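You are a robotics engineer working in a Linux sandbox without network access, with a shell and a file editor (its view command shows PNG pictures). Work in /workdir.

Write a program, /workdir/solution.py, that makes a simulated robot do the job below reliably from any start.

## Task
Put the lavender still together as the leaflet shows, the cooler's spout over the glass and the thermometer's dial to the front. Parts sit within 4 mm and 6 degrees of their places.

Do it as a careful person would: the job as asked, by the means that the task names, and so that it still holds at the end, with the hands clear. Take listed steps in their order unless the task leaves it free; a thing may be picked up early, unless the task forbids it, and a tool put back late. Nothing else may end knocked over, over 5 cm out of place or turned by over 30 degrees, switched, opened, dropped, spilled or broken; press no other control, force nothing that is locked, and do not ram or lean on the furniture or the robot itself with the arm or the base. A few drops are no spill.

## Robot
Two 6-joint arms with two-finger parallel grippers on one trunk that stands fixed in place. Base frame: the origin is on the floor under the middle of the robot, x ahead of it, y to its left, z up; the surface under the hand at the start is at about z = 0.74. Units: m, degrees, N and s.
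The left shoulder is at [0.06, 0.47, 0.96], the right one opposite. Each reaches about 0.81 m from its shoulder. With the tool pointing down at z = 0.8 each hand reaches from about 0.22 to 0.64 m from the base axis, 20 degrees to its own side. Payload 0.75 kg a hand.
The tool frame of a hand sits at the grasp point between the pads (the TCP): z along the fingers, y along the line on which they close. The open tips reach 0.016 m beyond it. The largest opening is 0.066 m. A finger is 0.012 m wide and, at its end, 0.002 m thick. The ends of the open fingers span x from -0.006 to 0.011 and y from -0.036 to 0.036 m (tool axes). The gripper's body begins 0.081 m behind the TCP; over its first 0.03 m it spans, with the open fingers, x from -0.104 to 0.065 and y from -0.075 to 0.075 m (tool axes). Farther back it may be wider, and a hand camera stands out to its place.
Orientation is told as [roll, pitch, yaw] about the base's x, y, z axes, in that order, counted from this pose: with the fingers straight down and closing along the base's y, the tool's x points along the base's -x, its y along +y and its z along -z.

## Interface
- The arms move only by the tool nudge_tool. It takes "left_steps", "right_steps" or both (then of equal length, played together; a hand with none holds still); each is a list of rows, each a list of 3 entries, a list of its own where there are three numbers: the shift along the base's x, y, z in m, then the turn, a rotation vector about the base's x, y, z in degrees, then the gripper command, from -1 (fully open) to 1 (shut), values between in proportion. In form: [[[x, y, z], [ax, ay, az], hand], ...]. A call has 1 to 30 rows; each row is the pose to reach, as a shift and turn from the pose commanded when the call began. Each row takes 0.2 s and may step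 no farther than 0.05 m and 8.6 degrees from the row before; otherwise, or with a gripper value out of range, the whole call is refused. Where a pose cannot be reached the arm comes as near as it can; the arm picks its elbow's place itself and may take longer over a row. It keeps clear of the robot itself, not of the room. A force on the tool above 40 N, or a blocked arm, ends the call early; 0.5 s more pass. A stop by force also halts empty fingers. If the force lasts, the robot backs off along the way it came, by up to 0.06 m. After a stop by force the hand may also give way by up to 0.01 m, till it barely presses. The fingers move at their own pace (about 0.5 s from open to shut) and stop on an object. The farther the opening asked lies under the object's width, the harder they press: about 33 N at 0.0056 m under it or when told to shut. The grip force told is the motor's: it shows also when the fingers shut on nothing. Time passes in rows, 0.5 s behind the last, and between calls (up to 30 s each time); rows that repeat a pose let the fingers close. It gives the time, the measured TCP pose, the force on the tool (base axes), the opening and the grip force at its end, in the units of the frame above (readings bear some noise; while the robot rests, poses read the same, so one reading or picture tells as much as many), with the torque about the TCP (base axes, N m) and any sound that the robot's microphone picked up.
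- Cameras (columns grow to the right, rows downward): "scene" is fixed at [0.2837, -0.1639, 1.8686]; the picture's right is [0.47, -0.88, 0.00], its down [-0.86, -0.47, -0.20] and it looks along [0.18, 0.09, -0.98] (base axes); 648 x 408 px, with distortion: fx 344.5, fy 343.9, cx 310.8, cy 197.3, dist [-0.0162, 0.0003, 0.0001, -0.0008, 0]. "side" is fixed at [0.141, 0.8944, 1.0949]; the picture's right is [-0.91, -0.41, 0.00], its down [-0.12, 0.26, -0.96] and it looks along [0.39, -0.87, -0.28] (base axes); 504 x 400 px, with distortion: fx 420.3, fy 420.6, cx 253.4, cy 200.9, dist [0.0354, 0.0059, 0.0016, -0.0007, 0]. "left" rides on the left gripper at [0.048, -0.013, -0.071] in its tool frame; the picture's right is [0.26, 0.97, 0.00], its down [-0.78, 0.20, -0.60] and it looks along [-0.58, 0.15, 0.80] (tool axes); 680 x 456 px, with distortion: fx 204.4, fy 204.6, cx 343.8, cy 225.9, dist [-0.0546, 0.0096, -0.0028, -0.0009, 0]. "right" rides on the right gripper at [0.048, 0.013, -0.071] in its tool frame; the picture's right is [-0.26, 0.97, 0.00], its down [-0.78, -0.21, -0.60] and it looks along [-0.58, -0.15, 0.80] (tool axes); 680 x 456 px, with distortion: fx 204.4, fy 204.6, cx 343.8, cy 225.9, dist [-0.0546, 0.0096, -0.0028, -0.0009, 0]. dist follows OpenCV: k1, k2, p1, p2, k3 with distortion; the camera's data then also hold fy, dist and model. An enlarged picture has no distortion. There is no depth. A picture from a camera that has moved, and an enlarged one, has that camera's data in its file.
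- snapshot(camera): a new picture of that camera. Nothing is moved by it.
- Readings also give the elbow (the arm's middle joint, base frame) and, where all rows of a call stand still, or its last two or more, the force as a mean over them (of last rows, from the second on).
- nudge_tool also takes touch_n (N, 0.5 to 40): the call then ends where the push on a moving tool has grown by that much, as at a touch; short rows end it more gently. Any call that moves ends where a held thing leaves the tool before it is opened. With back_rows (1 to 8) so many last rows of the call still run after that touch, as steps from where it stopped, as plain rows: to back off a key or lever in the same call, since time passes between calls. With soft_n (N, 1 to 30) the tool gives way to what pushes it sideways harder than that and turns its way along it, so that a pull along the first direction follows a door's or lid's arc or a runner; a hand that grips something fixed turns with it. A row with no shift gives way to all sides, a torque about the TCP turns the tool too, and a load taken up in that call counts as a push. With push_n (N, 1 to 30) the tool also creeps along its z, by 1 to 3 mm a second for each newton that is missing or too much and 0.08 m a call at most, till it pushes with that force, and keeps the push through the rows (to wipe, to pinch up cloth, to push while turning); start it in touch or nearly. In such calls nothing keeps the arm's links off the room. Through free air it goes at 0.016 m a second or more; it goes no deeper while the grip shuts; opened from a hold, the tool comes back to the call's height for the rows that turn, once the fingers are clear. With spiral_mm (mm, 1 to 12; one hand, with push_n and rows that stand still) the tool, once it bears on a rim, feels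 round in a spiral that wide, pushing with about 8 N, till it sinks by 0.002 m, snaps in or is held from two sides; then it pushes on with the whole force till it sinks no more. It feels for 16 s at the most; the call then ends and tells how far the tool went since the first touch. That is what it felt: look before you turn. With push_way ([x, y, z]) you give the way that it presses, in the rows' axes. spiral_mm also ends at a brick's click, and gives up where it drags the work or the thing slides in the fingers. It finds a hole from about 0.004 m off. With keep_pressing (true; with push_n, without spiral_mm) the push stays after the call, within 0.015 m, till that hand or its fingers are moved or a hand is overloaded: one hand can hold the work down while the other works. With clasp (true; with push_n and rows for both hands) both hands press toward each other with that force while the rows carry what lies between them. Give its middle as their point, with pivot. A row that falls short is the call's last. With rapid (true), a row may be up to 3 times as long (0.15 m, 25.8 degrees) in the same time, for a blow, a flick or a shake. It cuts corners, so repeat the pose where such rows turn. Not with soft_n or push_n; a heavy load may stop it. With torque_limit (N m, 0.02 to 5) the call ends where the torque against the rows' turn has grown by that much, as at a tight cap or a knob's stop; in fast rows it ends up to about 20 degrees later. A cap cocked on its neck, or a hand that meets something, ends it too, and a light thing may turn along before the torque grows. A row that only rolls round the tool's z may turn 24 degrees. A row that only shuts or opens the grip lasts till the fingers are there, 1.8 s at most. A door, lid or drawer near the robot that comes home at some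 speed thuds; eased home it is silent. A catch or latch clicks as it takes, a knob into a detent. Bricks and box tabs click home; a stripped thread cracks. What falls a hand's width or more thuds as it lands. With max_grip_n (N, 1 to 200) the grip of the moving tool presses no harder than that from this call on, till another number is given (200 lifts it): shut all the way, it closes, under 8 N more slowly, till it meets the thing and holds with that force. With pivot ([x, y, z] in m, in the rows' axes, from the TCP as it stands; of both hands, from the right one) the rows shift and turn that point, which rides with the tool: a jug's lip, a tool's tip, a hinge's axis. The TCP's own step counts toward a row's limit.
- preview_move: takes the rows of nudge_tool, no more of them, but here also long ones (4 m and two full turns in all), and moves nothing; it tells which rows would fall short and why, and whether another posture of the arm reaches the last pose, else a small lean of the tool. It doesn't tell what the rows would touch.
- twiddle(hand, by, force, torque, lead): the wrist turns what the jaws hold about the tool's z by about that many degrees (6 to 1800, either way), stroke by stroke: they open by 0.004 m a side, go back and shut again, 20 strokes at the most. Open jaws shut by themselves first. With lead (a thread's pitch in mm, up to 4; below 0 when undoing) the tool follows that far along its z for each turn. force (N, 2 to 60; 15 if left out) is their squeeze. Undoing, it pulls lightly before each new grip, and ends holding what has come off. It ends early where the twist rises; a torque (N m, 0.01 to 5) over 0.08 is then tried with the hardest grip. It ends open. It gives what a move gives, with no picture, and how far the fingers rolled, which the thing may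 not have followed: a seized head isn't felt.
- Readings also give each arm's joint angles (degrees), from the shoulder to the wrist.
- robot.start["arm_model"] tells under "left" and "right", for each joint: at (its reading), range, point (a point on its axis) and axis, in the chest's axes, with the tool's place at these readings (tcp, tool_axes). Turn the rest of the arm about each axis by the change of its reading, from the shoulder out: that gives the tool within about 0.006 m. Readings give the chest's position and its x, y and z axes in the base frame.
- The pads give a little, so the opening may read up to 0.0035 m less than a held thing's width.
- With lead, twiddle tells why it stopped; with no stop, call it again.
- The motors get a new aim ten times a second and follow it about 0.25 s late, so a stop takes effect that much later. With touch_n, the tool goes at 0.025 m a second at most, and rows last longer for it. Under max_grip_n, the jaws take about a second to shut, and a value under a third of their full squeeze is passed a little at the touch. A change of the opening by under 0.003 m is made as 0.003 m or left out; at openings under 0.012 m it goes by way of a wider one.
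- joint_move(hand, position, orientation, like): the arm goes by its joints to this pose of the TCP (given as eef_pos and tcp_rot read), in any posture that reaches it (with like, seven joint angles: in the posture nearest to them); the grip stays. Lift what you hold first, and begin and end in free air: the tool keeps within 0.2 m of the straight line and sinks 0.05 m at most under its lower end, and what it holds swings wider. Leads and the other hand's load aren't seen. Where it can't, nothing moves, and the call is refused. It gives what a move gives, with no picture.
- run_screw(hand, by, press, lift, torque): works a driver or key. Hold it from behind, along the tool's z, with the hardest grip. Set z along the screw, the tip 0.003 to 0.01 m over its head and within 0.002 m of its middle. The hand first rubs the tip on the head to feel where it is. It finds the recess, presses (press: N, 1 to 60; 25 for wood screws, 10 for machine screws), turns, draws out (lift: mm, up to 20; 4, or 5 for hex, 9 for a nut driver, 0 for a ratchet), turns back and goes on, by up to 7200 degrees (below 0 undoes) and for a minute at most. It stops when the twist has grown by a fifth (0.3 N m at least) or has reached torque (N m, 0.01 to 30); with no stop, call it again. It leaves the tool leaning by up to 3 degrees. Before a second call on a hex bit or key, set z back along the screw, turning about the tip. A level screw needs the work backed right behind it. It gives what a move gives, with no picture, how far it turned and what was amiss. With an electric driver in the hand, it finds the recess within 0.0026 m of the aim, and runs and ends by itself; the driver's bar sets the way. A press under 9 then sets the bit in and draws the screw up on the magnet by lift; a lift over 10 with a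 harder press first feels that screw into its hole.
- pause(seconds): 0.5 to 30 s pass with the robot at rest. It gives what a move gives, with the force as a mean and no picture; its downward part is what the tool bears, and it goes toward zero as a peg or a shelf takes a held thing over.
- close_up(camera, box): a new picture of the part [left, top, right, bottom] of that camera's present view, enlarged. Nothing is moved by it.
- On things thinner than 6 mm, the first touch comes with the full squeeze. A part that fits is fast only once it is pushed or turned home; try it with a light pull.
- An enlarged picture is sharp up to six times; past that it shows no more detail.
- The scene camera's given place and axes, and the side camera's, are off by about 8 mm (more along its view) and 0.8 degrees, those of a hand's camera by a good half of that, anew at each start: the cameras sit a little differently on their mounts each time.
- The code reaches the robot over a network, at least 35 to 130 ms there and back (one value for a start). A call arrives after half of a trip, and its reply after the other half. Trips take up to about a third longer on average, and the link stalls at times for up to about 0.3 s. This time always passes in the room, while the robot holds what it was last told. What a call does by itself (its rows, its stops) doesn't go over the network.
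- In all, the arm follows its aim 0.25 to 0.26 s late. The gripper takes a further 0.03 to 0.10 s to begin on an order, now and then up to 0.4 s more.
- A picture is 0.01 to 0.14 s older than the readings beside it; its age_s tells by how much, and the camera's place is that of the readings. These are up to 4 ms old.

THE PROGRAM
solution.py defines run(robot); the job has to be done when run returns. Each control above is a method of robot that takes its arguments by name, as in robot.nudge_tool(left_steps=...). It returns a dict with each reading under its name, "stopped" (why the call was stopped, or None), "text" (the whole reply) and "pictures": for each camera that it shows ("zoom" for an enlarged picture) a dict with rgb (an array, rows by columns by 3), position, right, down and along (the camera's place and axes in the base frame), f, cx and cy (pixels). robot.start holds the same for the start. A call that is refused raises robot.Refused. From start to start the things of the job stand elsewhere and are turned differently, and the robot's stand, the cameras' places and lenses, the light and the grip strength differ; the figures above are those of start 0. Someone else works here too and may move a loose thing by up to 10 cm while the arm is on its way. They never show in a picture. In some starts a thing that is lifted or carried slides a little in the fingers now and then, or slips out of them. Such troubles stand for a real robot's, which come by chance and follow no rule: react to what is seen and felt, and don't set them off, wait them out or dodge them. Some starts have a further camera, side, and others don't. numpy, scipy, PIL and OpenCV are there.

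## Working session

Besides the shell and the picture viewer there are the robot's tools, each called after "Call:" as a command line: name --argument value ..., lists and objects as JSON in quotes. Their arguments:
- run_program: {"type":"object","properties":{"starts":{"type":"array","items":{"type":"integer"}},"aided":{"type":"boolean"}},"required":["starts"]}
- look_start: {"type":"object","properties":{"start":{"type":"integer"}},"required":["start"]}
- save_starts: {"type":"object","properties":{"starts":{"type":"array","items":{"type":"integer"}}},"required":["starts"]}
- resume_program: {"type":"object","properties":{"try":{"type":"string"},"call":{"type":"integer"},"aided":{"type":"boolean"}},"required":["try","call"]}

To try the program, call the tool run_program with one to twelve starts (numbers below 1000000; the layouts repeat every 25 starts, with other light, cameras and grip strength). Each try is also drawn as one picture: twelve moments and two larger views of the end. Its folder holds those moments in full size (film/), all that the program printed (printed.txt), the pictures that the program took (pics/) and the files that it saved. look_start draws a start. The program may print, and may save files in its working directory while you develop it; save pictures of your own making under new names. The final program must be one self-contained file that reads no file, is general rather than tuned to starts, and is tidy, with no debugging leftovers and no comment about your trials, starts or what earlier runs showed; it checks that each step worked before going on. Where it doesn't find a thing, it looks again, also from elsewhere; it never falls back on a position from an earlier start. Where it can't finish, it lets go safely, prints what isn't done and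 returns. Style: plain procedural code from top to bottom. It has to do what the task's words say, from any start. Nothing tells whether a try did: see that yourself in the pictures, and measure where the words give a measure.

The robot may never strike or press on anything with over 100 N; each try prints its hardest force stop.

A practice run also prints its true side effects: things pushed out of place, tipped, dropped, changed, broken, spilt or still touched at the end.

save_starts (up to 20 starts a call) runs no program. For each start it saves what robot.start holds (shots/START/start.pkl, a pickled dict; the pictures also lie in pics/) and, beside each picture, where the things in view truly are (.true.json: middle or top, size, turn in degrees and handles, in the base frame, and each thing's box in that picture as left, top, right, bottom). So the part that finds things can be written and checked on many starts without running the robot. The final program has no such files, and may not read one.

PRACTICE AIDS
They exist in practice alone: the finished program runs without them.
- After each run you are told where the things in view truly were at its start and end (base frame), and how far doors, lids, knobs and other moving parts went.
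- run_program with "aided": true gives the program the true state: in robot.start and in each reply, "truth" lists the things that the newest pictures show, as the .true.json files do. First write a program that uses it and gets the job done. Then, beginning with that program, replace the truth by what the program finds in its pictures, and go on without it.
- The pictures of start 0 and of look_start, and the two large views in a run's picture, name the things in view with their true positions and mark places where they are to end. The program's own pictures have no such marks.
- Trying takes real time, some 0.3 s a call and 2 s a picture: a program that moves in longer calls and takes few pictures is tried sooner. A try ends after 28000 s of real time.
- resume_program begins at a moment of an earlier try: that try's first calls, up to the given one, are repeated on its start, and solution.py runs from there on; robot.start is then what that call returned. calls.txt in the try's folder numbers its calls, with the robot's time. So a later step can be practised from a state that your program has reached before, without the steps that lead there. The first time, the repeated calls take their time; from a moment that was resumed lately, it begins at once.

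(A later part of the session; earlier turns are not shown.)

```bash
cd /workdir; cat src/40_arm.py src/50_belief.py
```

```text
# ---------------------------------------------------------------- the arms

HANDS = ("left", "right")
SHOULDER = {"left": np.array([0.06, 0.47, 0.96]), "right": np.array([0.06, -0.47, 0.96])}
COUNTING = {"left": np.array([-1, 1, 1, -1, 1, -1]), "right": np.ones(6)}
UPPER_ARM, FOREARM, WRIST = np.array([0.06, 0, 0.3]), 0.3, 0.1997
POINTING_DOWN = np.diag([-1.0, 1.0, -1.0])
LOWEST = np.array([-100, -60, 24, -170, 12, -170]) * DEG
HIGHEST = np.array([100, 70, 160, 170, 120, 170]) * DEG
SAG = np.array([0, 2.0, 1.3, 2.3, 1.3, 0]) * DEG
SAG_PER_NEWTON = np.array([0, 0.4, 0.3, 1.0, 1.0, 1.0]) * DEG
STICKING = np.array([0.14, 0.09, 0.42, 0.14, 0.2, 0.11]) * DEG
STICKING_WITH_LEVER = np.array([0, 1.25, 0, 0, 0, 0]) * DEG


def aimed(azimuth, tilt):
    """Axes of a tool that closes level and is raised by tilt from straight down toward azimuth."""
    return about("z", azimuth) @ about("y", -tilt) @ POINTING_DOWN


def linkage(hand, joints):
    """The tool's pose, and each joint's axis and a point on it."""
    q1, q2, q3, q4, q5, q6 = np.moveaxis(joints, -1, 0)
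    swing = about("z", q1)
    forearm = swing @ about("y", q2 + q3)
    rolled = forearm @ about("z", q4)
    tool = rolled @ about("y", q5) @ about("z", q6)
    elbow = SHOULDER[hand] + swing @ about("y", q2) @ UPPER_ARM
    wrist = elbow + FOREARM * forearm[..., 2]
    shoulder = np.broadcast_to(SHOULDER[hand], elbow.shape)
    axes = np.stack([swing[..., 2], swing[..., 1], swing[..., 1], forearm[..., 2], rolled[..., 1], tool[..., 2]], -2)
    points = np.stack([shoulder, shoulder, elbow, wrist, wrist, wrist], -2)
    return frame(wrist + WRIST * tool[..., 2], tool), axes, points


def joints_for(hand, pose):
    wrist = pose[..., :3, 3] - WRIST * pose[..., :3, 2] - SHOULDER[hand]
    span, upper = np.linalg.norm(wrist, axis=-1), np.linalg.norm(UPPER_ARM)
    q1 = np.arctan2(wrist[..., 1], wrist[..., 0])
    lean = np.arccos(wrist[..., 2] / span)
    q2 = lean - np.arccos(np.clip((upper ** 2 + span ** 2 - FOREARM ** 2) / (2 * upper * span), -1, 1))
    q2 = q2 - np.arctan2(UPPER_ARM[0], UPPER_ARM[2])
    pitch = lean + np.arccos(np.clip((FOREARM ** 2 + span ** 2 - upper ** 2) / (2 * FOREARM * span), -1, 1))
    rest = about("y", -pitch) @ about("z", -q1) @ pose[..., :3, :3]
    return np.stack([q1, q2, pitch - q2, np.arctan2(rest[..., 1, 2], rest[..., 0, 2]),
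                     np.arccos(np.clip(rest[..., 2, 2], -1, 1)), np.arctan2(rest[..., 2, 1], -rest[..., 2, 0])], -1)


def give_of(hand, joints, load):
    """How far each joint sags below its command, and how far friction lets it stay from there."""
    tool, axes, points = linkage(hand, joints)
    lever = (np.cross(tool[..., None, :3, 3] - points, (0, 0, -1)) * axes).sum(-1)
    return (SAG + load * SAG_PER_NEWTON) * lever, STICKING + STICKING_WITH_LEVER * np.abs(lever)


# Balls (x, y, z, radius in mm, tool axes) that fill the right gripper's body and one of its shut fingers.
BODY_BALLS = np.array([(x, y, -92, 16) for x in (-7, 7) for y in range(-62, 63, 31)]
                      + [(x, y, z, 24) for x in (-90, -55, -20, -2) for y in (-6, 6) for z in (-127,)]
                      + [(52, 13, -85, 17), (30, 8, -92, 11), (0, 0, -160, 35), (0, 0, -200, 38)], float)
FINGER_BALLS = np.array([(x, y, z, r) for xs, y, z, r in [
    ((2.5, 7.5), 1.5, 13, 3), ((0, 8), 3, 5, 3.5), ((-3, 9), 5, -5, 5), ((-5, 11), 8, -17, 6.5),
    ((-8, 11), 12, -30, 8.5), ((-12, 17), 15, -46, 11), ((-6, 10), 16, -65, 12)] for x in xs], float)


def hand_balls(hand, width):
    """Balls in tool axes that fill a gripper, the fingers' first."""
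    finger = FINGER_BALLS * MM + (0, width / 2, 0, 0)
    return np.r_[finger, finger * (1, -1, 1, 1), BODY_BALLS * MM * (1, 1 if hand == "right" else -1, 1, 1)]


def arm_balls(hand, joints):
    """Balls in the base frame that fill the upper arm and the forearm."""
    shoulder, elbow, wrist = (linkage(hand, joints)[2][..., k, None, :] for k in (0, 2, 3))
    parts = np.linspace(0, 1, 7)[:, None]
    centres = np.concatenate([shoulder + parts * (elbow - shoulder), elbow + parts * (wrist - elbow)], -2)
    radii = np.r_[np.full(7, 0.065), np.linspace(0.05, 0.035, 7)]
    return np.concatenate([centres, np.broadcast_to(radii[:, None], centres.shape[:-1] + (1,))], -1)


# ---------------------------------------------------------------- what is believed about the room

MESHES = {name: build_mesh(pieces) for name, pieces in SHAPES.items()}
FINGER_MESHES = {side: build_mesh(finger_shape(side)) for side in (-1, 1)}
CLOUDS = {name: surface_points(mesh) for name, mesh in MESHES.items()}
ROUND = ("burner", "glass", "pedestal", "column", "sieve", "dome")
MOUNTS = {"left": frame((0.048, -0.013, -0.0705), turn(np.array([-31.17, -24.0, 72.44]) * DEG)),
          "right": frame((0.048, 0.013, -0.0705), turn(np.array([-25.71, -33.37, 100.8]) * DEG))}
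LINKS = ("base", "joints", "flange", "tool", "camera")
BLOCKS = [f"{hand} {link}" for hand in HANDS for link in LINKS] + ["scene camera", "side camera"] + list(SHAPES)
SLOT = {block: slice(6 * k, 6 * k + 6) for k, block in enumerate(BLOCKS)}
UNKNOWNS = 6 * len(BLOCKS)


def spread(shift, angle):
    """Six standard deviations from millimetres and degrees."""
    return np.r_[np.broadcast_to(shift, 3) * MM, np.broadcast_to(angle, 3) * DEG]


SHAKE = spread(0.5, 0.09)


def first_belief(pictures):
    """Each frame's pose in its parent's, and one covariance of all their errors."""
    belief = {"value": {}, "parent": {}, "cov": np.zeros((UNKNOWNS, UNKNOWNS)), "joints": {}, "width": {}}
    for hand in HANDS:
        parent = None
        for link, value, deviation in zip(LINKS, (
                frame(SHOULDER[hand]), np.zeros(6), frame((-0.0006, 0, -0.0018)), frame(), MOUNTS[hand]), (
                spread((4, 4, 2), (0.25, 0.3, 0.7)), np.array([0.05, 0.6, 0.6, 2.3, 2.3, 0.05]) * DEG,
                spread((0.8, 0.8, 1.1), (0.25, 0.25, 2.6)), SHAKE, spread((3, 3, 6), 0.45))):
            belief = with_frame(belief, f"{hand} {link}", value, deviation, parent)
            parent = f"{hand} {link}"
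    for camera in {"scene", "side"} & set(pictures):
        belief = with_frame(belief, camera + " camera", camera_pose(pictures[camera]), spread((8, 8, 16), 0.8))
    return belief


def with_frame(belief, block, value, deviation, parent=None):
    """The belief with all that it held about this frame replaced."""
    cov = belief["cov"].copy()
    cov[SLOT[block]] = cov[:, SLOT[block]] = 0
    cov[SLOT[block], SLOT[block]] = np.diag(deviation ** 2)
    return dict(belief, cov=cov, value={**belief["value"], block: value}, parent={**belief["parent"], block: parent})


def without(belief, *names):
    return dict(belief, value={block: value for block, value in belief["value"].items() if block not in names})


def middle_of(name, pose):
    return apply(pose, (CLOUDS[name].min(0) + CLOUDS[name].max(0)) / 2)


def things_in(belief):
    return [name for name in SHAPES if name in belief["value"]]


def traced(belief, block):
    """A frame's pose in the base frame, and its twist about the base origin per unit of each unknown."""
    if block is None:
        return np.eye(4), np.zeros((6, UNKNOWNS))
    pose, twists = traced(belief, belief["parent"][block])
    hand, _, link = block.partition(" ")
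    if link == "joints":
        base = pose @ frame(-SHOULDER[hand])
        tool, axes, points = linkage(hand, belief["joints"][hand] + belief["value"][block])
        axes = axes @ base[:3, :3].T
        twists[:, SLOT[block]] = np.c_[np.cross(apply(base, points), axes), axes].T
        return base @ tool, twists
    pose = pose @ belief["value"][block]
    twists[:, SLOT[block]] = twist_about(pose)
    return pose, twists


def pose_of(belief, block):
    return traced(belief, block)[0]


def tool_at(belief, hand, joints):
    """The tool's true poses at these joint readings."""
    base, offsets, flange, shake = (belief["value"][f"{hand} {link}"] for link in LINKS[:4])
    return base @ frame(-SHOULDER[hand]) @ linkage(hand, joints + offsets)[0] @ flange @ shake


def joints_to_reach(belief, hand, poses):
    """The joint readings at which the tool truly has these poses."""
    base, offsets, flange, shake = (belief["value"][f"{hand} {link}"] for link in LINKS[:4])
    return joints_for(hand, frame(SHOULDER[hand]) @ inverse(base) @ poses @ inverse(flange @ shake)) - offsets


def corrected(belief, change):
    return dict(belief, value={
        block: value + change[SLOT[block]] if value.ndim == 1 else moved(value, change[SLOT[block]])
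        for block, value in belief["value"].items()})


def loosened(belief, block, deviation, pivot=None):
    """The belief after a frame may have shifted and turned by this much, in the axes of the pivot's pose."""
    lever = np.eye(6) if pivot is None else twist_about(inverse(pose_of(belief, block)) @ pivot)
    noise = lever * deviation
    if block in ROUND:
        noise[5] = 0
    cov = belief["cov"].copy()
    cov[SLOT[block], SLOT[block]] += noise @ noise.T
    return dict(belief, cov=cov)


def fastened(belief, name, parent):
    """The belief that this thing from now on moves with that frame."""
    (pose, twists), (carrier, carrier_twists) = traced(belief, name), traced(belief, parent)
    mixing = np.eye(UNKNOWNS)
    mixing[SLOT[name]] = twist_about(inverse(pose)) @ (twists - carrier_twists)
    return dict(belief, cov=mixing @ belief["cov"] @ mixing.T, parent={**belief["parent"], name: parent},
                value={**belief["value"], name: inverse(carrier) @ pose})


def after_move(belief, hand, joints, width):
    """The belief with an arm's new readings; the play in its joints is forgotten as it moves."""
    way = np.abs(joints - belief["joints"].get(hand, joints)).max()
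    belief = dict(belief, joints={**belief["joints"], hand: joints}, width={**belief["width"], hand: width})
    if way < 0.05 * DEG:
        return belief
    block, kept = hand + " tool", 0.95 * np.exp(-way / (15 * DEG))
    shake, cov = belief["value"][block], belief["cov"].copy()
    cov[SLOT[block]] *= kept
    cov[:, SLOT[block]] *= kept
    cov[SLOT[block], SLOT[block]] += np.diag(SHAKE ** 2 * (1 - kept ** 2))
    shake = frame(kept * shake[:3, 3], turn(kept * turn_of(shake[:3, :3])))
    return dict(belief, cov=cov, value={**belief["value"], block: shake})


# ---------------------------------------------------------------- learning from a picture

def hidden_by_arms(belief, camera_name, origin, points):
    balls = []
    for hand in HANDS:
        if hand != camera_name:
            body = hand_balls(hand, 0)[2 * len(FINGER_BALLS):]
            balls += [arm_balls(hand, belief["joints"][hand]),
                      np.c_[apply(pose_of(belief, hand + " tool"), body[:, :3]), body[:, 3]]]
    balls = np.concatenate(balls)
    centres, rays = balls[:, :3] - origin, points - origin
    along = np.clip(unit(rays) @ centres.T, 0, np.linalg.norm(rays, axis=1)[:, None])
    return ((centres ** 2).sum(1) - 2 * along * (unit(rays) @ centres.T) + along ** 2 < balls[:, 3] ** 2).any(1)


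def expected_lines(belief, picture, names, spacing=5.0):
    """The outline points expected in a picture, each with its twist against the camera per unknown."""
    camera, camera_twists = traced(belief, picture["camera"] + " camera")
    scene, twists = {}, {}
    for name in things_in(belief):
        pose, twists[name] = traced(belief, name)
        scene[name] = MESHES[name], pose
    for hand in HANDS:
        tool, tool_twists = traced(belief, hand + " tool")
        for side, mesh in FINGER_MESHES.items():
            finger = f"{hand} finger {side}"
            scene[finger] = mesh, tool @ frame((0, side * (belief["width"][hand] / 2 - 0.0003), 0))
            twists[finger] = tool_twists
    lines = outline(picture, camera, scene, names, spacing)
    if lines is None:
        return None
    keep = ~hidden_by_arms(belief, picture["camera"], camera[:3, 3], lines["point"])
    lines = {key: value[keep] for key, value in lines.items()}
    lines["body"] = np.array([names.index(name) for name in lines["name"]], int)
    return dict(lines, camera=camera, twists=np.array([twists[name] - camera_twists for name in names])) \
        if keep.sum() > 5 else None


def root_of(cov):
    values, axes = np.linalg.eigh(cov)
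    return axes[:, values > 1e-14] * np.sqrt(values[values > 1e-14])


def slopes_of(lines, root):
    """How many pixels each outline point moves outward per standard deviation of each unknown."""
    slopes, forces = np.zeros((len(lines["body"]), root.shape[1])), wrenches(lines)
    for body, twists in enumerate(lines["twists"]):
        slopes[lines["body"] == body] = forces[lines["body"] == body] @ (twists @ root)
    return slopes


def fitted(belief, picture, names):
    """The belief after the named outlines are laid on the picture's edges; also each one's size and fit."""
    lines = expected_lines(belief, picture, names)
    if lines is None:
        return belief, {}
    root = root_of(belief["cov"])
    state = np.zeros(root.shape[1])
    slopes = slopes_of(lines, root)
    doubt = np.median(np.linalg.norm(slopes, axis=1))
    if doubt > 2.5:
        main = np.linalg.eigh(slopes.T @ slopes)[1][:, ::-1][:, :6]
        twists = (lines["twists"] @ (root @ main))[lines["body"]]
        state = main @ rough_match(picture, lines, twists)
    for slack in (1, 0.5, 0.2, 0) if doubt > 2.5 else (1, 0.4, 0):
        if state.any():
            lines = expected_lines(corrected(belief, root @ state), picture, names)
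            if lines is None:
                return belief, {}
            slopes = slopes_of(lines, root)
        blur = np.hypot(0.8, 0.35 * MM * lines["scale"])
        width = np.hypot(blur, slack * np.clip(1.5 * np.linalg.norm(slopes, axis=1), 1, 4.5))
        offsets, weights = edge_choices(picture, lines, int(np.clip(2.2 * width.max(), 4, 12)))
        counts = np.bincount(lines["body"], minlength=len(names))
        share = np.minimum(1, 50 / counts[lines["body"]])
        step = np.zeros(len(state))
        for _ in range(3):
            aims, trust = assign(offsets, weights, slopes @ step, width)
            weighted = slopes.T * (trust * share / width ** 2)
            information = np.eye(len(state)) + weighted @ slopes
            step = np.linalg.solve(information, weighted @ aims - state)
        state = state + step
    belief = dict(corrected(belief, root @ state), cov=root @ np.linalg.solve(information, root.T))
    telling = [(lines["body"] == body) & (lines["paint"] != lines["behind"]) for body in range(len(names))]
    return belief, {name: (rows.sum(), trust[rows].mean()) for name, rows in zip(names, telling) if rows.any()}


# ---------------------------------------------------------------- finding things

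WORK_AREA = np.array([(0.2, -0.68), (0.88, 0.68)])
BOARD_HEIGHT = 0.016
ALIKE_TURNS = {"pot": 2, "stove": 6}


def best_places(belief, picture, name, attitudes, area):
    """Poses in an area at which this thing, resting in one of these attitudes, best fits the picture's colours."""
    camera, mesh = pose_of(belief, picture["camera"] + " camera"), MESHES[name]
    cell = np.clip(0.15 * (camera[2, 3] - TABLE), 0.08, 0.16)
    steps = np.arange(-cell / 2, cell / 2, 0.006)
    shifts = np.stack(np.meshgrid(steps, steps, 0), -1).reshape(-1, 3)
    main_paint = np.bincount(mesh["paints"], mesh["areas"] * (mesh["paints"] != PAINTS.index("steel"))).argmax()
    found = []
    for x in np.arange(area[0, 0] + cell / 2, area[1, 0], cell):
        for y in np.arange(area[0, 1] + cell / 2, area[1, 1], cell):
            local = apply(inverse(camera), shifts * 1.5 + (x, y, TABLE + 0.03))
            pixels = project(picture, local)[local[:, 2] > 0.05]
            columns, rows = pixels[inside(picture, pixels)].astype(int).T
            if paint_map(picture, main_paint, 2.0)[rows, columns].max(initial=0) < 0.3:
                continue
            for attitude in attitudes:
                pose = frame((x, y, TABLE)) @ attitude
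                lines = outline(picture, camera, {name: (mesh, pose)}, [name], 3.0, -150)
                if lines is None or len(telling_points(lines, 80)) < 8:
                    continue
                lines = {key: value[telling_points(lines, 80)] for key, value in lines.items()}
                places = project(picture, apply(inverse(camera), lines["point"])[:, None] + shifts @ camera[:3, :3])
                blur = float(np.clip(np.round(0.003 * np.median(lines["scale"])), 1, 6))
                scores = contrast(picture, lines, places, blur)
                for _ in range(2):
                    best = scores.argmax()
                    found.append((scores[best], frame(shifts[best]) @ pose))
                    scores[np.linalg.norm(shifts - shifts[best], axis=1) < 0.03] = -1
    return [(score, pose) for score, pose in sorted(found, key=lambda entry: -entry[0]) if score > 0.08]


def on_ground(belief, picture, name, pose):
    """The pose of a thing that was taken to be on the table, raised along the line of sight if it is over the board."""
    if "board" not in belief["value"] or name == "rest":
        return pose
    ray = pose_of(belief, picture["camera"] + " camera")[:3, 3] - pose[:3, 3]
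    corner = CLOUDS["board"].max(0)
    raised = frame(ray / ray[2] * BOARD_HEIGHT) @ pose
    return raised if (np.abs(middle_of(name, inverse(pose_of(belief, "board")) @ raised)) < corner)[:2].all() else pose


def overlaps(belief, name, pose):
    """Whether a thing at this pose would stand in another."""
    points = apply(pose, CLOUDS[name])
    for other in things_in(belief):
        local = apply(inverse(pose_of(belief, other)), points)
        low, high = CLOUDS[other].min(0), CLOUDS[other].max(0)
        if other not in (name, "board") and ((local > low) & (local < high - (0, 0, 0.004))).all(1).mean() > 0.3:
            return True
    return False


def with_sighting(belief, picture, name, pose):
    """The belief with a thing added where this camera sees it, so as wrongly placed as the camera is."""
    belief = with_frame(belief, name, pose, np.zeros(6))
    level = pose[2, 2] > 0.999 and pose[2, 3] < TABLE + 0.001
    slack = spread((5, 5, 0.1), (0.05, 0.05, 4)) if level else spread((5, 5, 2), (4, 4, 8))
    belief = loosened(belief, name, slack, frame(middle_of(name, pose)))
    camera, twists = traced(belief, picture["camera"] + " camera")
    ray, drift = pose[:3, 3] - camera[:3, 3], twists[:3] + np.cross(twists[3:].T, pose[:3, 3]).T
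    mixing = np.eye(UNKNOWNS)
    mixing[SLOT[name]] += np.r_[pose[:3, :3].T @ (drift - np.outer(ray / ray[2], drift[2])),
                                np.outer(pose[2, :3], twists[5]) * (name not in ROUND)]
    return dict(belief, cov=mixing @ belief["cov"] @ mixing.T)


def best_turned(belief, picture, name):
    """The belief with a nearly round thing turned about its axis to where its small features fit best."""
    best, best_belief = -np.inf, belief
    for angle in np.arange(0, 360 / ALIKE_TURNS.get(name, 1), 6) * DEG:
        trial = with_turn(belief, name, angle)
        lines = expected_lines(trial, picture, [name], 2.5)
        if lines is None:
            continue
        width = np.hypot(1, 1.2 * MM * lines["scale"])
        trust = assign(*edge_choices(picture, lines, 6), np.zeros(len(width)), width)[1]
        if (trust - 0.3).sum() > best:
            best, best_belief = (trust - 0.3).sum(), trial
    return best_belief


def with_turn(belief, name, angle):
    turned = frame(axes=about("z", angle))
    mixing = np.eye(UNKNOWNS)
    mixing[SLOT[name], SLOT[name]] = twist_about(inverse(turned))
    return dict(belief, cov=mixing @ belief["cov"] @ mixing.T,
                value={**belief["value"], name: belief["value"][name] @ turned})
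```

```bash
cd /workdir; cat src/60_plan.py src/70_move.py
```

```text
# ---------------------------------------------------------------- choosing grasps and ways

UP = np.array([0.0, 0.0, 1.0])
PAD = np.array([4, 0, 5]) * MM
GRIP_AXES = {"z": np.eye(3), "y": about("x", -np.pi / 2), "x": about("y", -np.pi / 2), "faces": about("z", np.pi / 2)}

# Where a part is held: a point (mm) and the axis through it, how far from that the pads meet, the width between
# them and the opening to come with (mm), the least, best and most tilt of the tool from the axis (degrees), and
# how far short of the point the pads stay (mm).
Grip = namedtuple("Grip", "centre axis offset width opening tilts short", defaults=[0])
GRIPS = {
    "burner": [Grip((0, 0, 19), "z", 0, 49.6, 66, (0, 30, 70))],
    "glass": [Grip((0, 0, 35), "z", 0, 44, 64, (0, 30, 70))],
    "stove": [Grip((0, 0, 50), "z", 45.2, 3.6, 22, (-30, 10, 30))],
    "pedestal": [Grip((0, 0, 61), "z", 0, 56, 66, (0, 30, 70))],
    "pot": [Grip((0, 0, 81), "z", 0, 56, 66, (0, 30, 70))],
    "bucket": [Grip((0, 0, 73), "z", 42.7, 2.3, 22, (-30, 10, 30))],
    "column": [Grip((0, 0, 35), "z", 0, 55.6, 66, (0, 30, 70))],
    "coil": [Grip((0, 0, 96), "z", 0, 22, 42, (0, 30, 70))],
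    "sieve": [Grip((0, 0, 53), "z", 0, 11.8, 32, (0, 40, 80))],
    "dome": [Grip((0, 0, 79), "z", 0, 22, 42, (0, 40, 70))],
    "pipe": [Grip((0, -72, 137.3), "y", 0, 11.8, 32, (40, 90, 140))],
    "dial": [Grip((0, 0, 60), "faces", 0, 12.4, 30, (0, 45, 90)), Grip((-1, 0, 60.8), "x", 0, 31.8, 46, (0, 30, 90))],
    "rest": [Grip((0, 0, 84), "z", 0, 32, 52, (0, 35, 70))],
}
FALLEN_GRIPS = {
    "stove": [Grip((0, 0, 7), "z", 45.2, 3.6, 22, (150, 170, 210))],
    "pedestal": [Grip((0, 0, 9), "z", 0, 56, 66, (50, 130, 180))],
    "pot": [Grip((0, 0, 81), "z", 27.2, 1.5, 20, (-60, 0, 60))],
    "coil": [Grip((0, 0, 45), "z", 0, 53, 66, (20, 50, 130))],
    "sieve": [Grip((0, 0, 16), "z", 0, 47, 64, (20, 50, 180))],
    "pipe": [Grip((0, 0, 116), "z", 0, 17.8, 36, (20, 50, 90)), Grip((0, -170, 60), "z", 0, 11.8, 30, (20, 50, 90))],
    "dial": [Grip((-6.8, 0, 60.8), "x", 0, 31.8, 46, (0, 30, 70)), Grip((6.8, 0, 60.8), "x", 0, 31.8, 46, (110, 150, 180))],
}

# A pose at which a part is taken or left, what it stands on there, the lifts (mm) from which it goes in and at
# which it is clear of all, and how far beside it to aim (mm).
Stop = namedtuple("Stop", "pose support entry clear aside", defaults=[(0, 0)])
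Move = namedtuple("Move", "cost hand grip grasp start goal")


def is_upright(belief, name):
    return pose_of(belief, name)[2, 2] > 0.9


def grips_for(belief, name):
    """A part that has fallen over may be taken from any side, and with the very tips of the fingers."""
    if is_upright(belief, name):
        return GRIPS[name]
    grips = [grip if grip.offset or name == "pipe" else grip._replace(tilts=(20, 50, 180)) for grip in GRIPS[name][:1]]
    grips += FALLEN_GRIPS.get(name, [])
    return grips + [grip._replace(short=6.5) for grip in grips if grip.width < 25 and not grip.offset]


def grasps_of(grip):
    """Tool poses in a part's frame (azimuths x other choices) and what speaks against each."""
    least, best, most = grip.tilts
    tilts, flips = (grid.ravel() for grid in np.meshgrid(np.arange(least, most + 1, 5 + 5 * (most > 90)), (0, 180)))
    azimuths = np.arange(0, 360, 180 if grip.axis == "faces" else 10)
    axes = GRIP_AXES[grip.axis] @ aimed(azimuths[:, None] * DEG, tilts * DEG)
    pads = np.array(grip.centre) * MM + grip.offset * MM * axes[..., 1]
    axes = axes @ about("z", flips * DEG)
    return frame(pads - axes @ (PAD + UP * grip.short * MM), axes), ((tilts - best) / 45) ** 2 + 0.2 * grip.short


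def way_out(tool):
    """The way in which open fingers leave a part: as nearly upward as their plane allows."""
    closing = tool[..., :3, 1]
    return unit(UP - closing * closing[..., 2:] - 0.3 * tool[..., :3, 2])


def shifted(pose, shift):
    return frame(shift) @ pose


def balls_at(poses, balls):
    centres = apply(poses, balls[:, :3])
    return np.concatenate([centres, np.broadcast_to(balls[:, 3:], centres.shape[:-1] + (1,))], -1)


def with_load(belief, name):
    """A thing and what stands on it and goes with it."""
    return [other for other in things_in(belief) if name and name in (other, belief["parent"][other])]


def cloud_of(belief, names, axes=np.eye(4)):
    """The points of these things, in the given frame."""
    return np.concatenate([apply(inverse(axes) @ pose_of(belief, name), CLOUDS[name]) for name in names])


def room_without(job, name):
    """What there is to keep clear of."""
    belief = job["belief"]
    others = [other for other in things_in(belief) if other not in with_load(belief, name)]
    return cKDTree(cloud_of(belief, others) if others else np.zeros((1, 3)), 64), job["leaflet"]


def gaps(room, balls, floor=TABLE):
    """How far each ball is from the things, the table, the leaning leaflet and the robot's own stand."""
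    tree, leaflet = room
    x, y, z, radius = np.moveaxis(balls, -1, 0)
    return np.min([tree.query(balls[..., :3], eps=0.1, distance_upper_bound=0.095)[0], z - floor,
                   np.max([leaflet + 0.3 * (z - TABLE) - x, 0.05 - y, z - TABLE - 0.35], 0),
                   np.maximum(x - 0.2, z - 0.83),
                   np.maximum(np.hypot(x - 0.06, np.abs(y) - 0.47) - 0.1, z - 1.03)], 0) - radius


def strain(joints):
    """A cost that grows toward the ends of the joints' useful ranges."""
    margin = np.minimum(joints - LOWEST, HIGHEST - joints) / DEG
    cost = 2 * np.exp(-np.abs(margin) / 10).sum(-1) + 0.25 * (joints[..., 3] ** 2 + 0.5 * joints[..., 5] ** 2)
    stretch = np.clip((55 * DEG - joints[..., 2]) / (12 * DEG), 0, None) ** 2
    return np.where((margin > 0).all(-1), cost + stretch, np.inf)


def crowding(gap, least, enough):
    return np.where(gap > least, 4 * np.clip((enough - gap) / (enough - least), 0, 1) ** 2, np.inf)


def station_cost(job, hand, room, tools, opening, width, lift):
    """What speaks against working at these tool poses, coming by way_out and lifting straight up."""
    stations = np.stack([tools] + [shifted(tools, way_out(tools) * back) for back in (0.02, 0.045)]
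                        + [shifted(tools, UP * lift)], -3)
    joints = joints_to_reach(job["belief"], hand, stations)
    cost = strain(joints).max(-1)
    cost[np.abs(joints - joints[..., :1, :]).max((-1, -2)) > 60 * DEG] = np.inf
    balls = np.r_[hand_balls(hand, width)[:2 * len(FINGER_BALLS)], hand_balls(hand, opening)]
    cost[(tools[..., 2, :3] @ balls[:, :3].T + tools[..., 2, 3:] - balls[:, 3]).min(-1) < TABLE - 0.001] = np.inf
    open_to = np.isfinite(cost)
    balls = balls_at(stations[open_to], balls), arm_balls(hand, joints[open_to])[..., 9:, :]
    gap = gaps(room, np.concatenate(balls, -2)).min(-2)
    fingers = 4 * len(FINGER_BALLS)
    cost[open_to] += crowding(gap[:, :fingers].min(-1), -0.001, 0.012) + crowding(gap[:, fingers:].min(-1), 0.007, 0.03)
    return cost


def self_cost(cloud, grip, grasps):
    """What speaks against these grasps on account of the part's own shape."""
    balls, fingers = hand_balls("right", grip.opening * MM), 2 * len(FINGER_BALLS)
    balls = np.r_[balls, balls[fingers:] * (1, -1, 1, 1)]
    centres = apply(grasps.reshape(-1, 4, 4), balls[:, :3])
    gap = cKDTree(cloud).query(centres, distance_upper_bound=0.06)[0] - balls[:, 3]
    cost = crowding(gap[:, :fingers].min(1), 0.0005, 0.003) + crowding(gap[:, fingers:].min(1), 0.005, 0.015)
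    return cost.reshape(grasps.shape[:2])


def grasp_costs(job, name, stops):
    """For each grip and hand: the grasps, and what speaks against each of them at each stop."""
    belief, room = job["belief"], room_without(job, name)
    cloud = cloud_of(belief, with_load(belief, name), pose_of(belief, name))
    for grip in grips_for(belief, name):
        grasps, cost = grasps_of(grip)
        cost = (cost + self_cost(cloud, grip, grasps)) / 2
        alike = 1 if grip.axis != "z" else len(grasps) if name in ROUND else ALIKE_TURNS.get(name, 1)
        widths = grip.opening * MM, grip.width * MM
        for hand in HANDS:
            yield hand, grip, grasps, alike, np.array([
                cost + station_cost(job, hand, room, stop.pose @ grasps, *widths, stop.clear * MM + 0.01)
                for stop in stops])


def moves_between(job, name, start, goal):
    """The hands and grasps that take a part from start to goal, or to a pose that looks the same; the best first."""
    moves = []
    for hand, grip, grasps, alike, (taking, giving) in grasp_costs(job, name, (start, goal)):
        for steps in range(0, len(grasps), len(grasps) // alike):
            end = goal.pose @ frame(axes=about("z", 2 * np.pi * steps / len(grasps)))
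            twist = np.linalg.norm(turn_of(end[:3, :3] @ start.pose[:3, :3].T))
            total = (taking + np.roll(giving, -steps, 0)).ravel() + 0.3 * twist ** 2
            moves += [Move(total[k], hand, grip, grasps.reshape(-1, 4, 4)[k], start, goal._replace(pose=end))
                      for k in np.argsort(total)[:12] if np.isfinite(total[k])]
    return sorted(moves, key=lambda move: move.cost)


def joint_lines(belief, hand, start, end, detour, count=33):
    """Two ways between joint readings: one turns the tool evenly, the other the wrist's joints.

    The detour leads up, toward the shoulder and outward round it, and swings the tool aside.
    """
    parts = np.linspace(0, 1, count)[:, None]
    eased, bulge = 0.5 - 0.5 * np.cos(np.pi * parts), np.sin(np.pi * parts)
    tools = tool_at(belief, hand, np.array([start, end]))
    wrists = tools[:, :3, 3] - WRIST * tools[:, :3, 2] - SHOULDER[hand]
    ends = np.c_[wrists[:, 2], np.hypot(wrists[:, 0], wrists[:, 1]), np.arctan2(wrists[:, 1], wrists[:, 0]), (0, 0)]
    detour = np.multiply(detour, (1, -1, 2.5 if hand == "left" else -2.5, 10))
    height, radius, swing, aside = (ends[0] + eased * (ends[1] - ends[0]) + bulge * detour).T
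    wrists = SHOULDER[hand] + np.c_[radius * np.cos(swing), radius * np.sin(swing), height]
    axes = about("z", aside) @ turn(eased * turn_of(tools[1, :3, :3] @ tools[0, :3, :3].T)) @ tools[0, :3, :3]
    even = joints_to_reach(belief, hand, frame(wrists + WRIST * axes[..., 2], axes))
    even[0], even[-1] = start, end
    return even, np.c_[even[:, :3], start[3:] + eased * (end[3:] - start[3:])]


def best_way(job, hand, start, end, name=None, grasp=None):
    """Joint readings along a clear way between these two, with the named thing held by this grasp; or None."""
    belief, room, balls = job["belief"], room_without(job, name), hand_balls(hand, job["opening"][hand])
    if name:
        points = cloud_of(belief, with_load(belief, name), pose_of(belief, name) @ grasp)
        points = points[np.unique(np.floor(points / 0.014), axis=0, return_index=True)[1]]
        balls = np.r_[balls, np.c_[points, np.full(len(points), 0.004)]]
    detours = product((0,), np.arange(0, 0.26, 0.05), (0, 0.05, 0.1, 0.15), (0, -0.03, 0.03, -0.06, 0.06)) \
        if name == "rest" else product((0, 0.03, 0.06, 0.1, 0.15, 0.2, 0.27), (0, 0.05, 0.11, 0.16, 0.21), (0, 0.07, 0.14), (0,))
    best, best_cost = None, np.inf
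    for length, detour in sorted((np.abs(detour).sum(), detour) for detour in detours):
        for joints in joint_lines(belief, hand, start, end, detour) if 4 * length < best_cost else ():
            beyond = np.maximum(LOWEST - joints, joints - HIGHEST).max(-1)
            steps, tools = np.abs(np.diff(joints, axis=0)), tool_at(belief, hand, joints)
            ups = (tools @ inverse(grasp))[:, 2, :3] if name else np.zeros((2, 3))
            tipping = np.linalg.norm(ups - ups[0], axis=1).max()
            cost = 4 * length + 0.2 * steps.sum() + 8 * tipping
            if beyond.max() > max(beyond[0], beyond[-1], 0) + 0.01 or steps.max() > 20 * DEG or cost >= best_cost:
                continue
            moving = np.concatenate([balls_at(tools, balls), arm_balls(hand, joints)[:, 7:]], 1)
            gap, height = gaps(room, moving, 0).min(1), (moving[..., 2] - moving[..., 3]).min(1) - TABLE
            away = [np.linalg.norm(tools[:, :3, 3] - tools[k, :3, 3], axis=1) for k in (0, -1)]
            wanted = np.minimum(0.045, np.minimum(gap[0] + 0.35 * away[0], gap[-1] + 0.35 * away[1]))
            cost += 150 * (wanted - gap).max()
            clear = (gap > np.minimum(0.012, wanted - 0.004)) & (height > min(height[0], height[-1], 0.04) - 0.004)
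            if clear.all() and cost < best_cost:
                best, best_cost = joints, cost
    return best


# ---------------------------------------------------------------- moving the arms

FULL_OPENING = 0.066


class Mishap(Exception):
    """A step did not go as planned."""


def take_in(job, reply):
    for hand in HANDS:
        axes = Rotation.from_euler("xyz", reply[hand + "_tcp_rot"], degrees=True).as_matrix() @ POINTING_DOWN
        joints = joints_for(hand, frame(reply[hand + "_eef_pos"], axes))
        job["belief"] = after_move(job["belief"], hand, joints, reply[hand + "_width"])


def resting_command(job, hand, joints):
    """The command under which the soft joints rest at these readings, and the friction's reach around it."""
    sag, band = give_of(hand, joints, job["load"][hand])
    return joints - sag + job["trim"][hand], band


def jump(job, hand, joints):
    """Goes by the robot's own joint move, which also sets the pose that later rows count from."""
    job["command"][hand] = resting_command(job, hand, joints)[0]
    tool = linkage(hand, job["command"][hand])[0]
    angles = Rotation.from_matrix(tool[:3, :3] @ POINTING_DOWN).as_euler("xyz", degrees=True)
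    take_in(job, job["robot"].joint_move(hand=hand, position=tool[:3, 3].tolist(), orientation=angles.tolist(),
                                         like=np.insert(COUNTING[hand] * joints / DEG, 2, 0).tolist()))


def stride(hand, joints):
    """The length of each step between joint values, a turn counting as the way of a point 0.3 m out."""
    tools = linkage(hand, joints)[0]
    turns = turn_of(tools[1:, :3, :3] @ tools[:-1, :3, :3].transpose(0, 2, 1))
    return np.maximum(np.linalg.norm(np.diff(tools[:, :3, 3], axis=0), axis=1), 0.3 * np.linalg.norm(turns, axis=1))


def forget(job, name):
    """Gives up the place of a thing, so that it will be searched for."""
    job["belief"] = without(job["belief"], *with_load(job["belief"], name))
    job["on rest"] = [other for other in job["on rest"] if other != name]


def check_hold(job, hand, stopped):
    """Makes sure that what the hand took is still between its fingers."""
    name, width = job["held"][hand], job["belief"]["width"][hand]
    if name and ("left the tool" in stopped or width < max(0.4 * job["grip width"], job["grip width"] - 0.005)):
        job["held"][hand], job["load"][hand] = None, 0
        forget(job, name)
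        raise Mishap(f"the {name} slipped out of the fingers")


def play(job, hand, commands, **options):
    """Sends joint commands as rows, with more rows between where a step would be too long."""
    commands = np.r_[[job["command"][hand]], commands]
    rows = np.concatenate([np.linspace(commands[k], commands[k + 1], 2 + int(length / 0.04))[1:]
                           for k, length in enumerate(stride(hand, commands))])
    grip = 1 - 2 * job["opening"][hand] / FULL_OPENING
    for batch in np.array_split(rows, -(-len(rows) // 30)):
        start = linkage(hand, job["command"][hand])[0]
        steps = [[(tool[:3, 3] - start[:3, 3]).tolist(), (turn_of(tool[:3, :3] @ start[:3, :3].T) / DEG).tolist(), grip]
                 for tool in linkage(hand, batch)[0]]
        reply = job["robot"].nudge_tool(**{hand + "_steps": steps}, **options)
        job["command"][hand] = batch[-1]
        take_in(job, reply)
        short = "out of reach" in reply["text"] or np.abs(job["belief"]["joints"][hand] - batch[-1]).max() > 7 * DEG
        stopped = reply["stopped"] or "short of its aim" * bool(short)
        if stopped:
            jump(job, hand, job["belief"]["joints"][hand])
        check_hold(job, hand, stopped)
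        if stopped:
            raise Mishap(f"the {hand} arm was {stopped}")


def follow(job, hand, way, pace):
    """Goes along joint readings, easing in and out, and leads each joint by its friction."""
    lengths = np.r_[0, np.cumsum(stride(hand, way) + 1e-9)]
    marks = lengths[-1] * (0.5 - 0.5 * np.cos(np.linspace(0, np.pi, 3 + int(1.57 * lengths[-1] / pace))))
    joints = np.stack([np.interp(marks, lengths, column) for column in way.T], 1)
    heading = np.tanh((joints - joints[np.maximum(np.arange(len(joints)) - 3, 0)]) / (0.15 * DEG))
    resting, band = resting_command(job, hand, joints)
    leading = resting + 0.95 * band * heading
    play(job, hand, np.r_[leading[1:], leading[-1:], leading[-1:], resting[-1:]])


def glide(job, hand, goal, pace=0.008):
    """Moves the tool along a straight line."""
    start, parts = pose_of(job["belief"], hand + " tool"), np.linspace(0, 1, 9)[:, None]
    axes = turn(parts * turn_of(goal[:3, :3] @ start[:3, :3].T)) @ start[:3, :3]
    way = joints_to_reach(job["belief"], hand, frame(start[:3, 3] + parts * (goal[:3, 3] - start[:3, 3]), axes))
    if (np.maximum(LOWEST - way, way - HIGHEST) > 8 * DEG).any() or np.abs(np.diff(way, axis=0)).max() > 30 * DEG:
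        raise Mishap(f"the {hand} arm cannot go straight there")
    follow(job, hand, way, pace)


def travel(job, hand, joints):
    """Goes by a clear way to these joint readings."""
    belief, name = job["belief"], job["held"][hand]
    way = best_way(job, hand, belief["joints"][hand], joints, name, inverse(belief["value"][name]) if name else None)
    if way is None:
        raise Mishap(f"the {hand} arm has no clear way")
    follow(job, hand, way, 0.028 if name else 0.038)


def miss_of(job, hand, goal, points):
    """How far these points of the tool are from where they should be: sideways, and too high."""
    miss = apply(pose_of(job["belief"], hand + " tool"), points) - apply(goal, points)
    return np.linalg.norm(miss[:, :2], axis=1).max(), miss[np.abs(miss[:, 2]).argmax(), 2]


def settle(job, hand, goal, points, sideways, upright, tries=6):
    """Coaxes the sticking joints till these points of the tool are in place; tells whether they are."""
    for attempt in range(tries + 1):
        aside, above = miss_of(job, hand, goal, points)
        there = aside < sideways * (1 + 0.1 * attempt) and abs(above) < upright * (1 + 0.1 * attempt)
        if there or attempt == tries:
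            return there
        target = joints_to_reach(job["belief"], hand, goal)
        error = target - job["belief"]["joints"][hand]
        job["trim"][hand] = np.clip(job["trim"][hand] + 0.3 * error, -1.5 * DEG, 1.5 * DEG)
        resting, band = resting_command(job, hand, target)
        push = resting + np.clip(4.5 * error, -0.85 * band, 0.85 * band)
        play(job, hand, [push, push, resting])


def set_opening(job, hand, opening, **options):
    job["opening"][hand] = opening
    play(job, hand, [job["command"][hand]] * 5, **options)


def parked_joints(hand):
    """Over the robot's own stand, out of the scene camera's view of the table, with an eye on the board."""
    inward = -1 if hand == "left" else 1
    return joints_for(hand, frame(SHOULDER[hand] + (0.11, 0.26 * inward, 0.1), aimed(35 * DEG * inward, 48 * DEG)))


def is_parked(job, hand):
    return np.abs(job["belief"]["joints"][hand] - parked_joints(hand)).max() < 5 * DEG


def park(job, hand):
    if not is_parked(job, hand):
        travel(job, hand, parked_joints(hand))
        if job["opening"][hand] < FULL_OPENING:
            set_opening(job, hand, FULL_OPENING)
```

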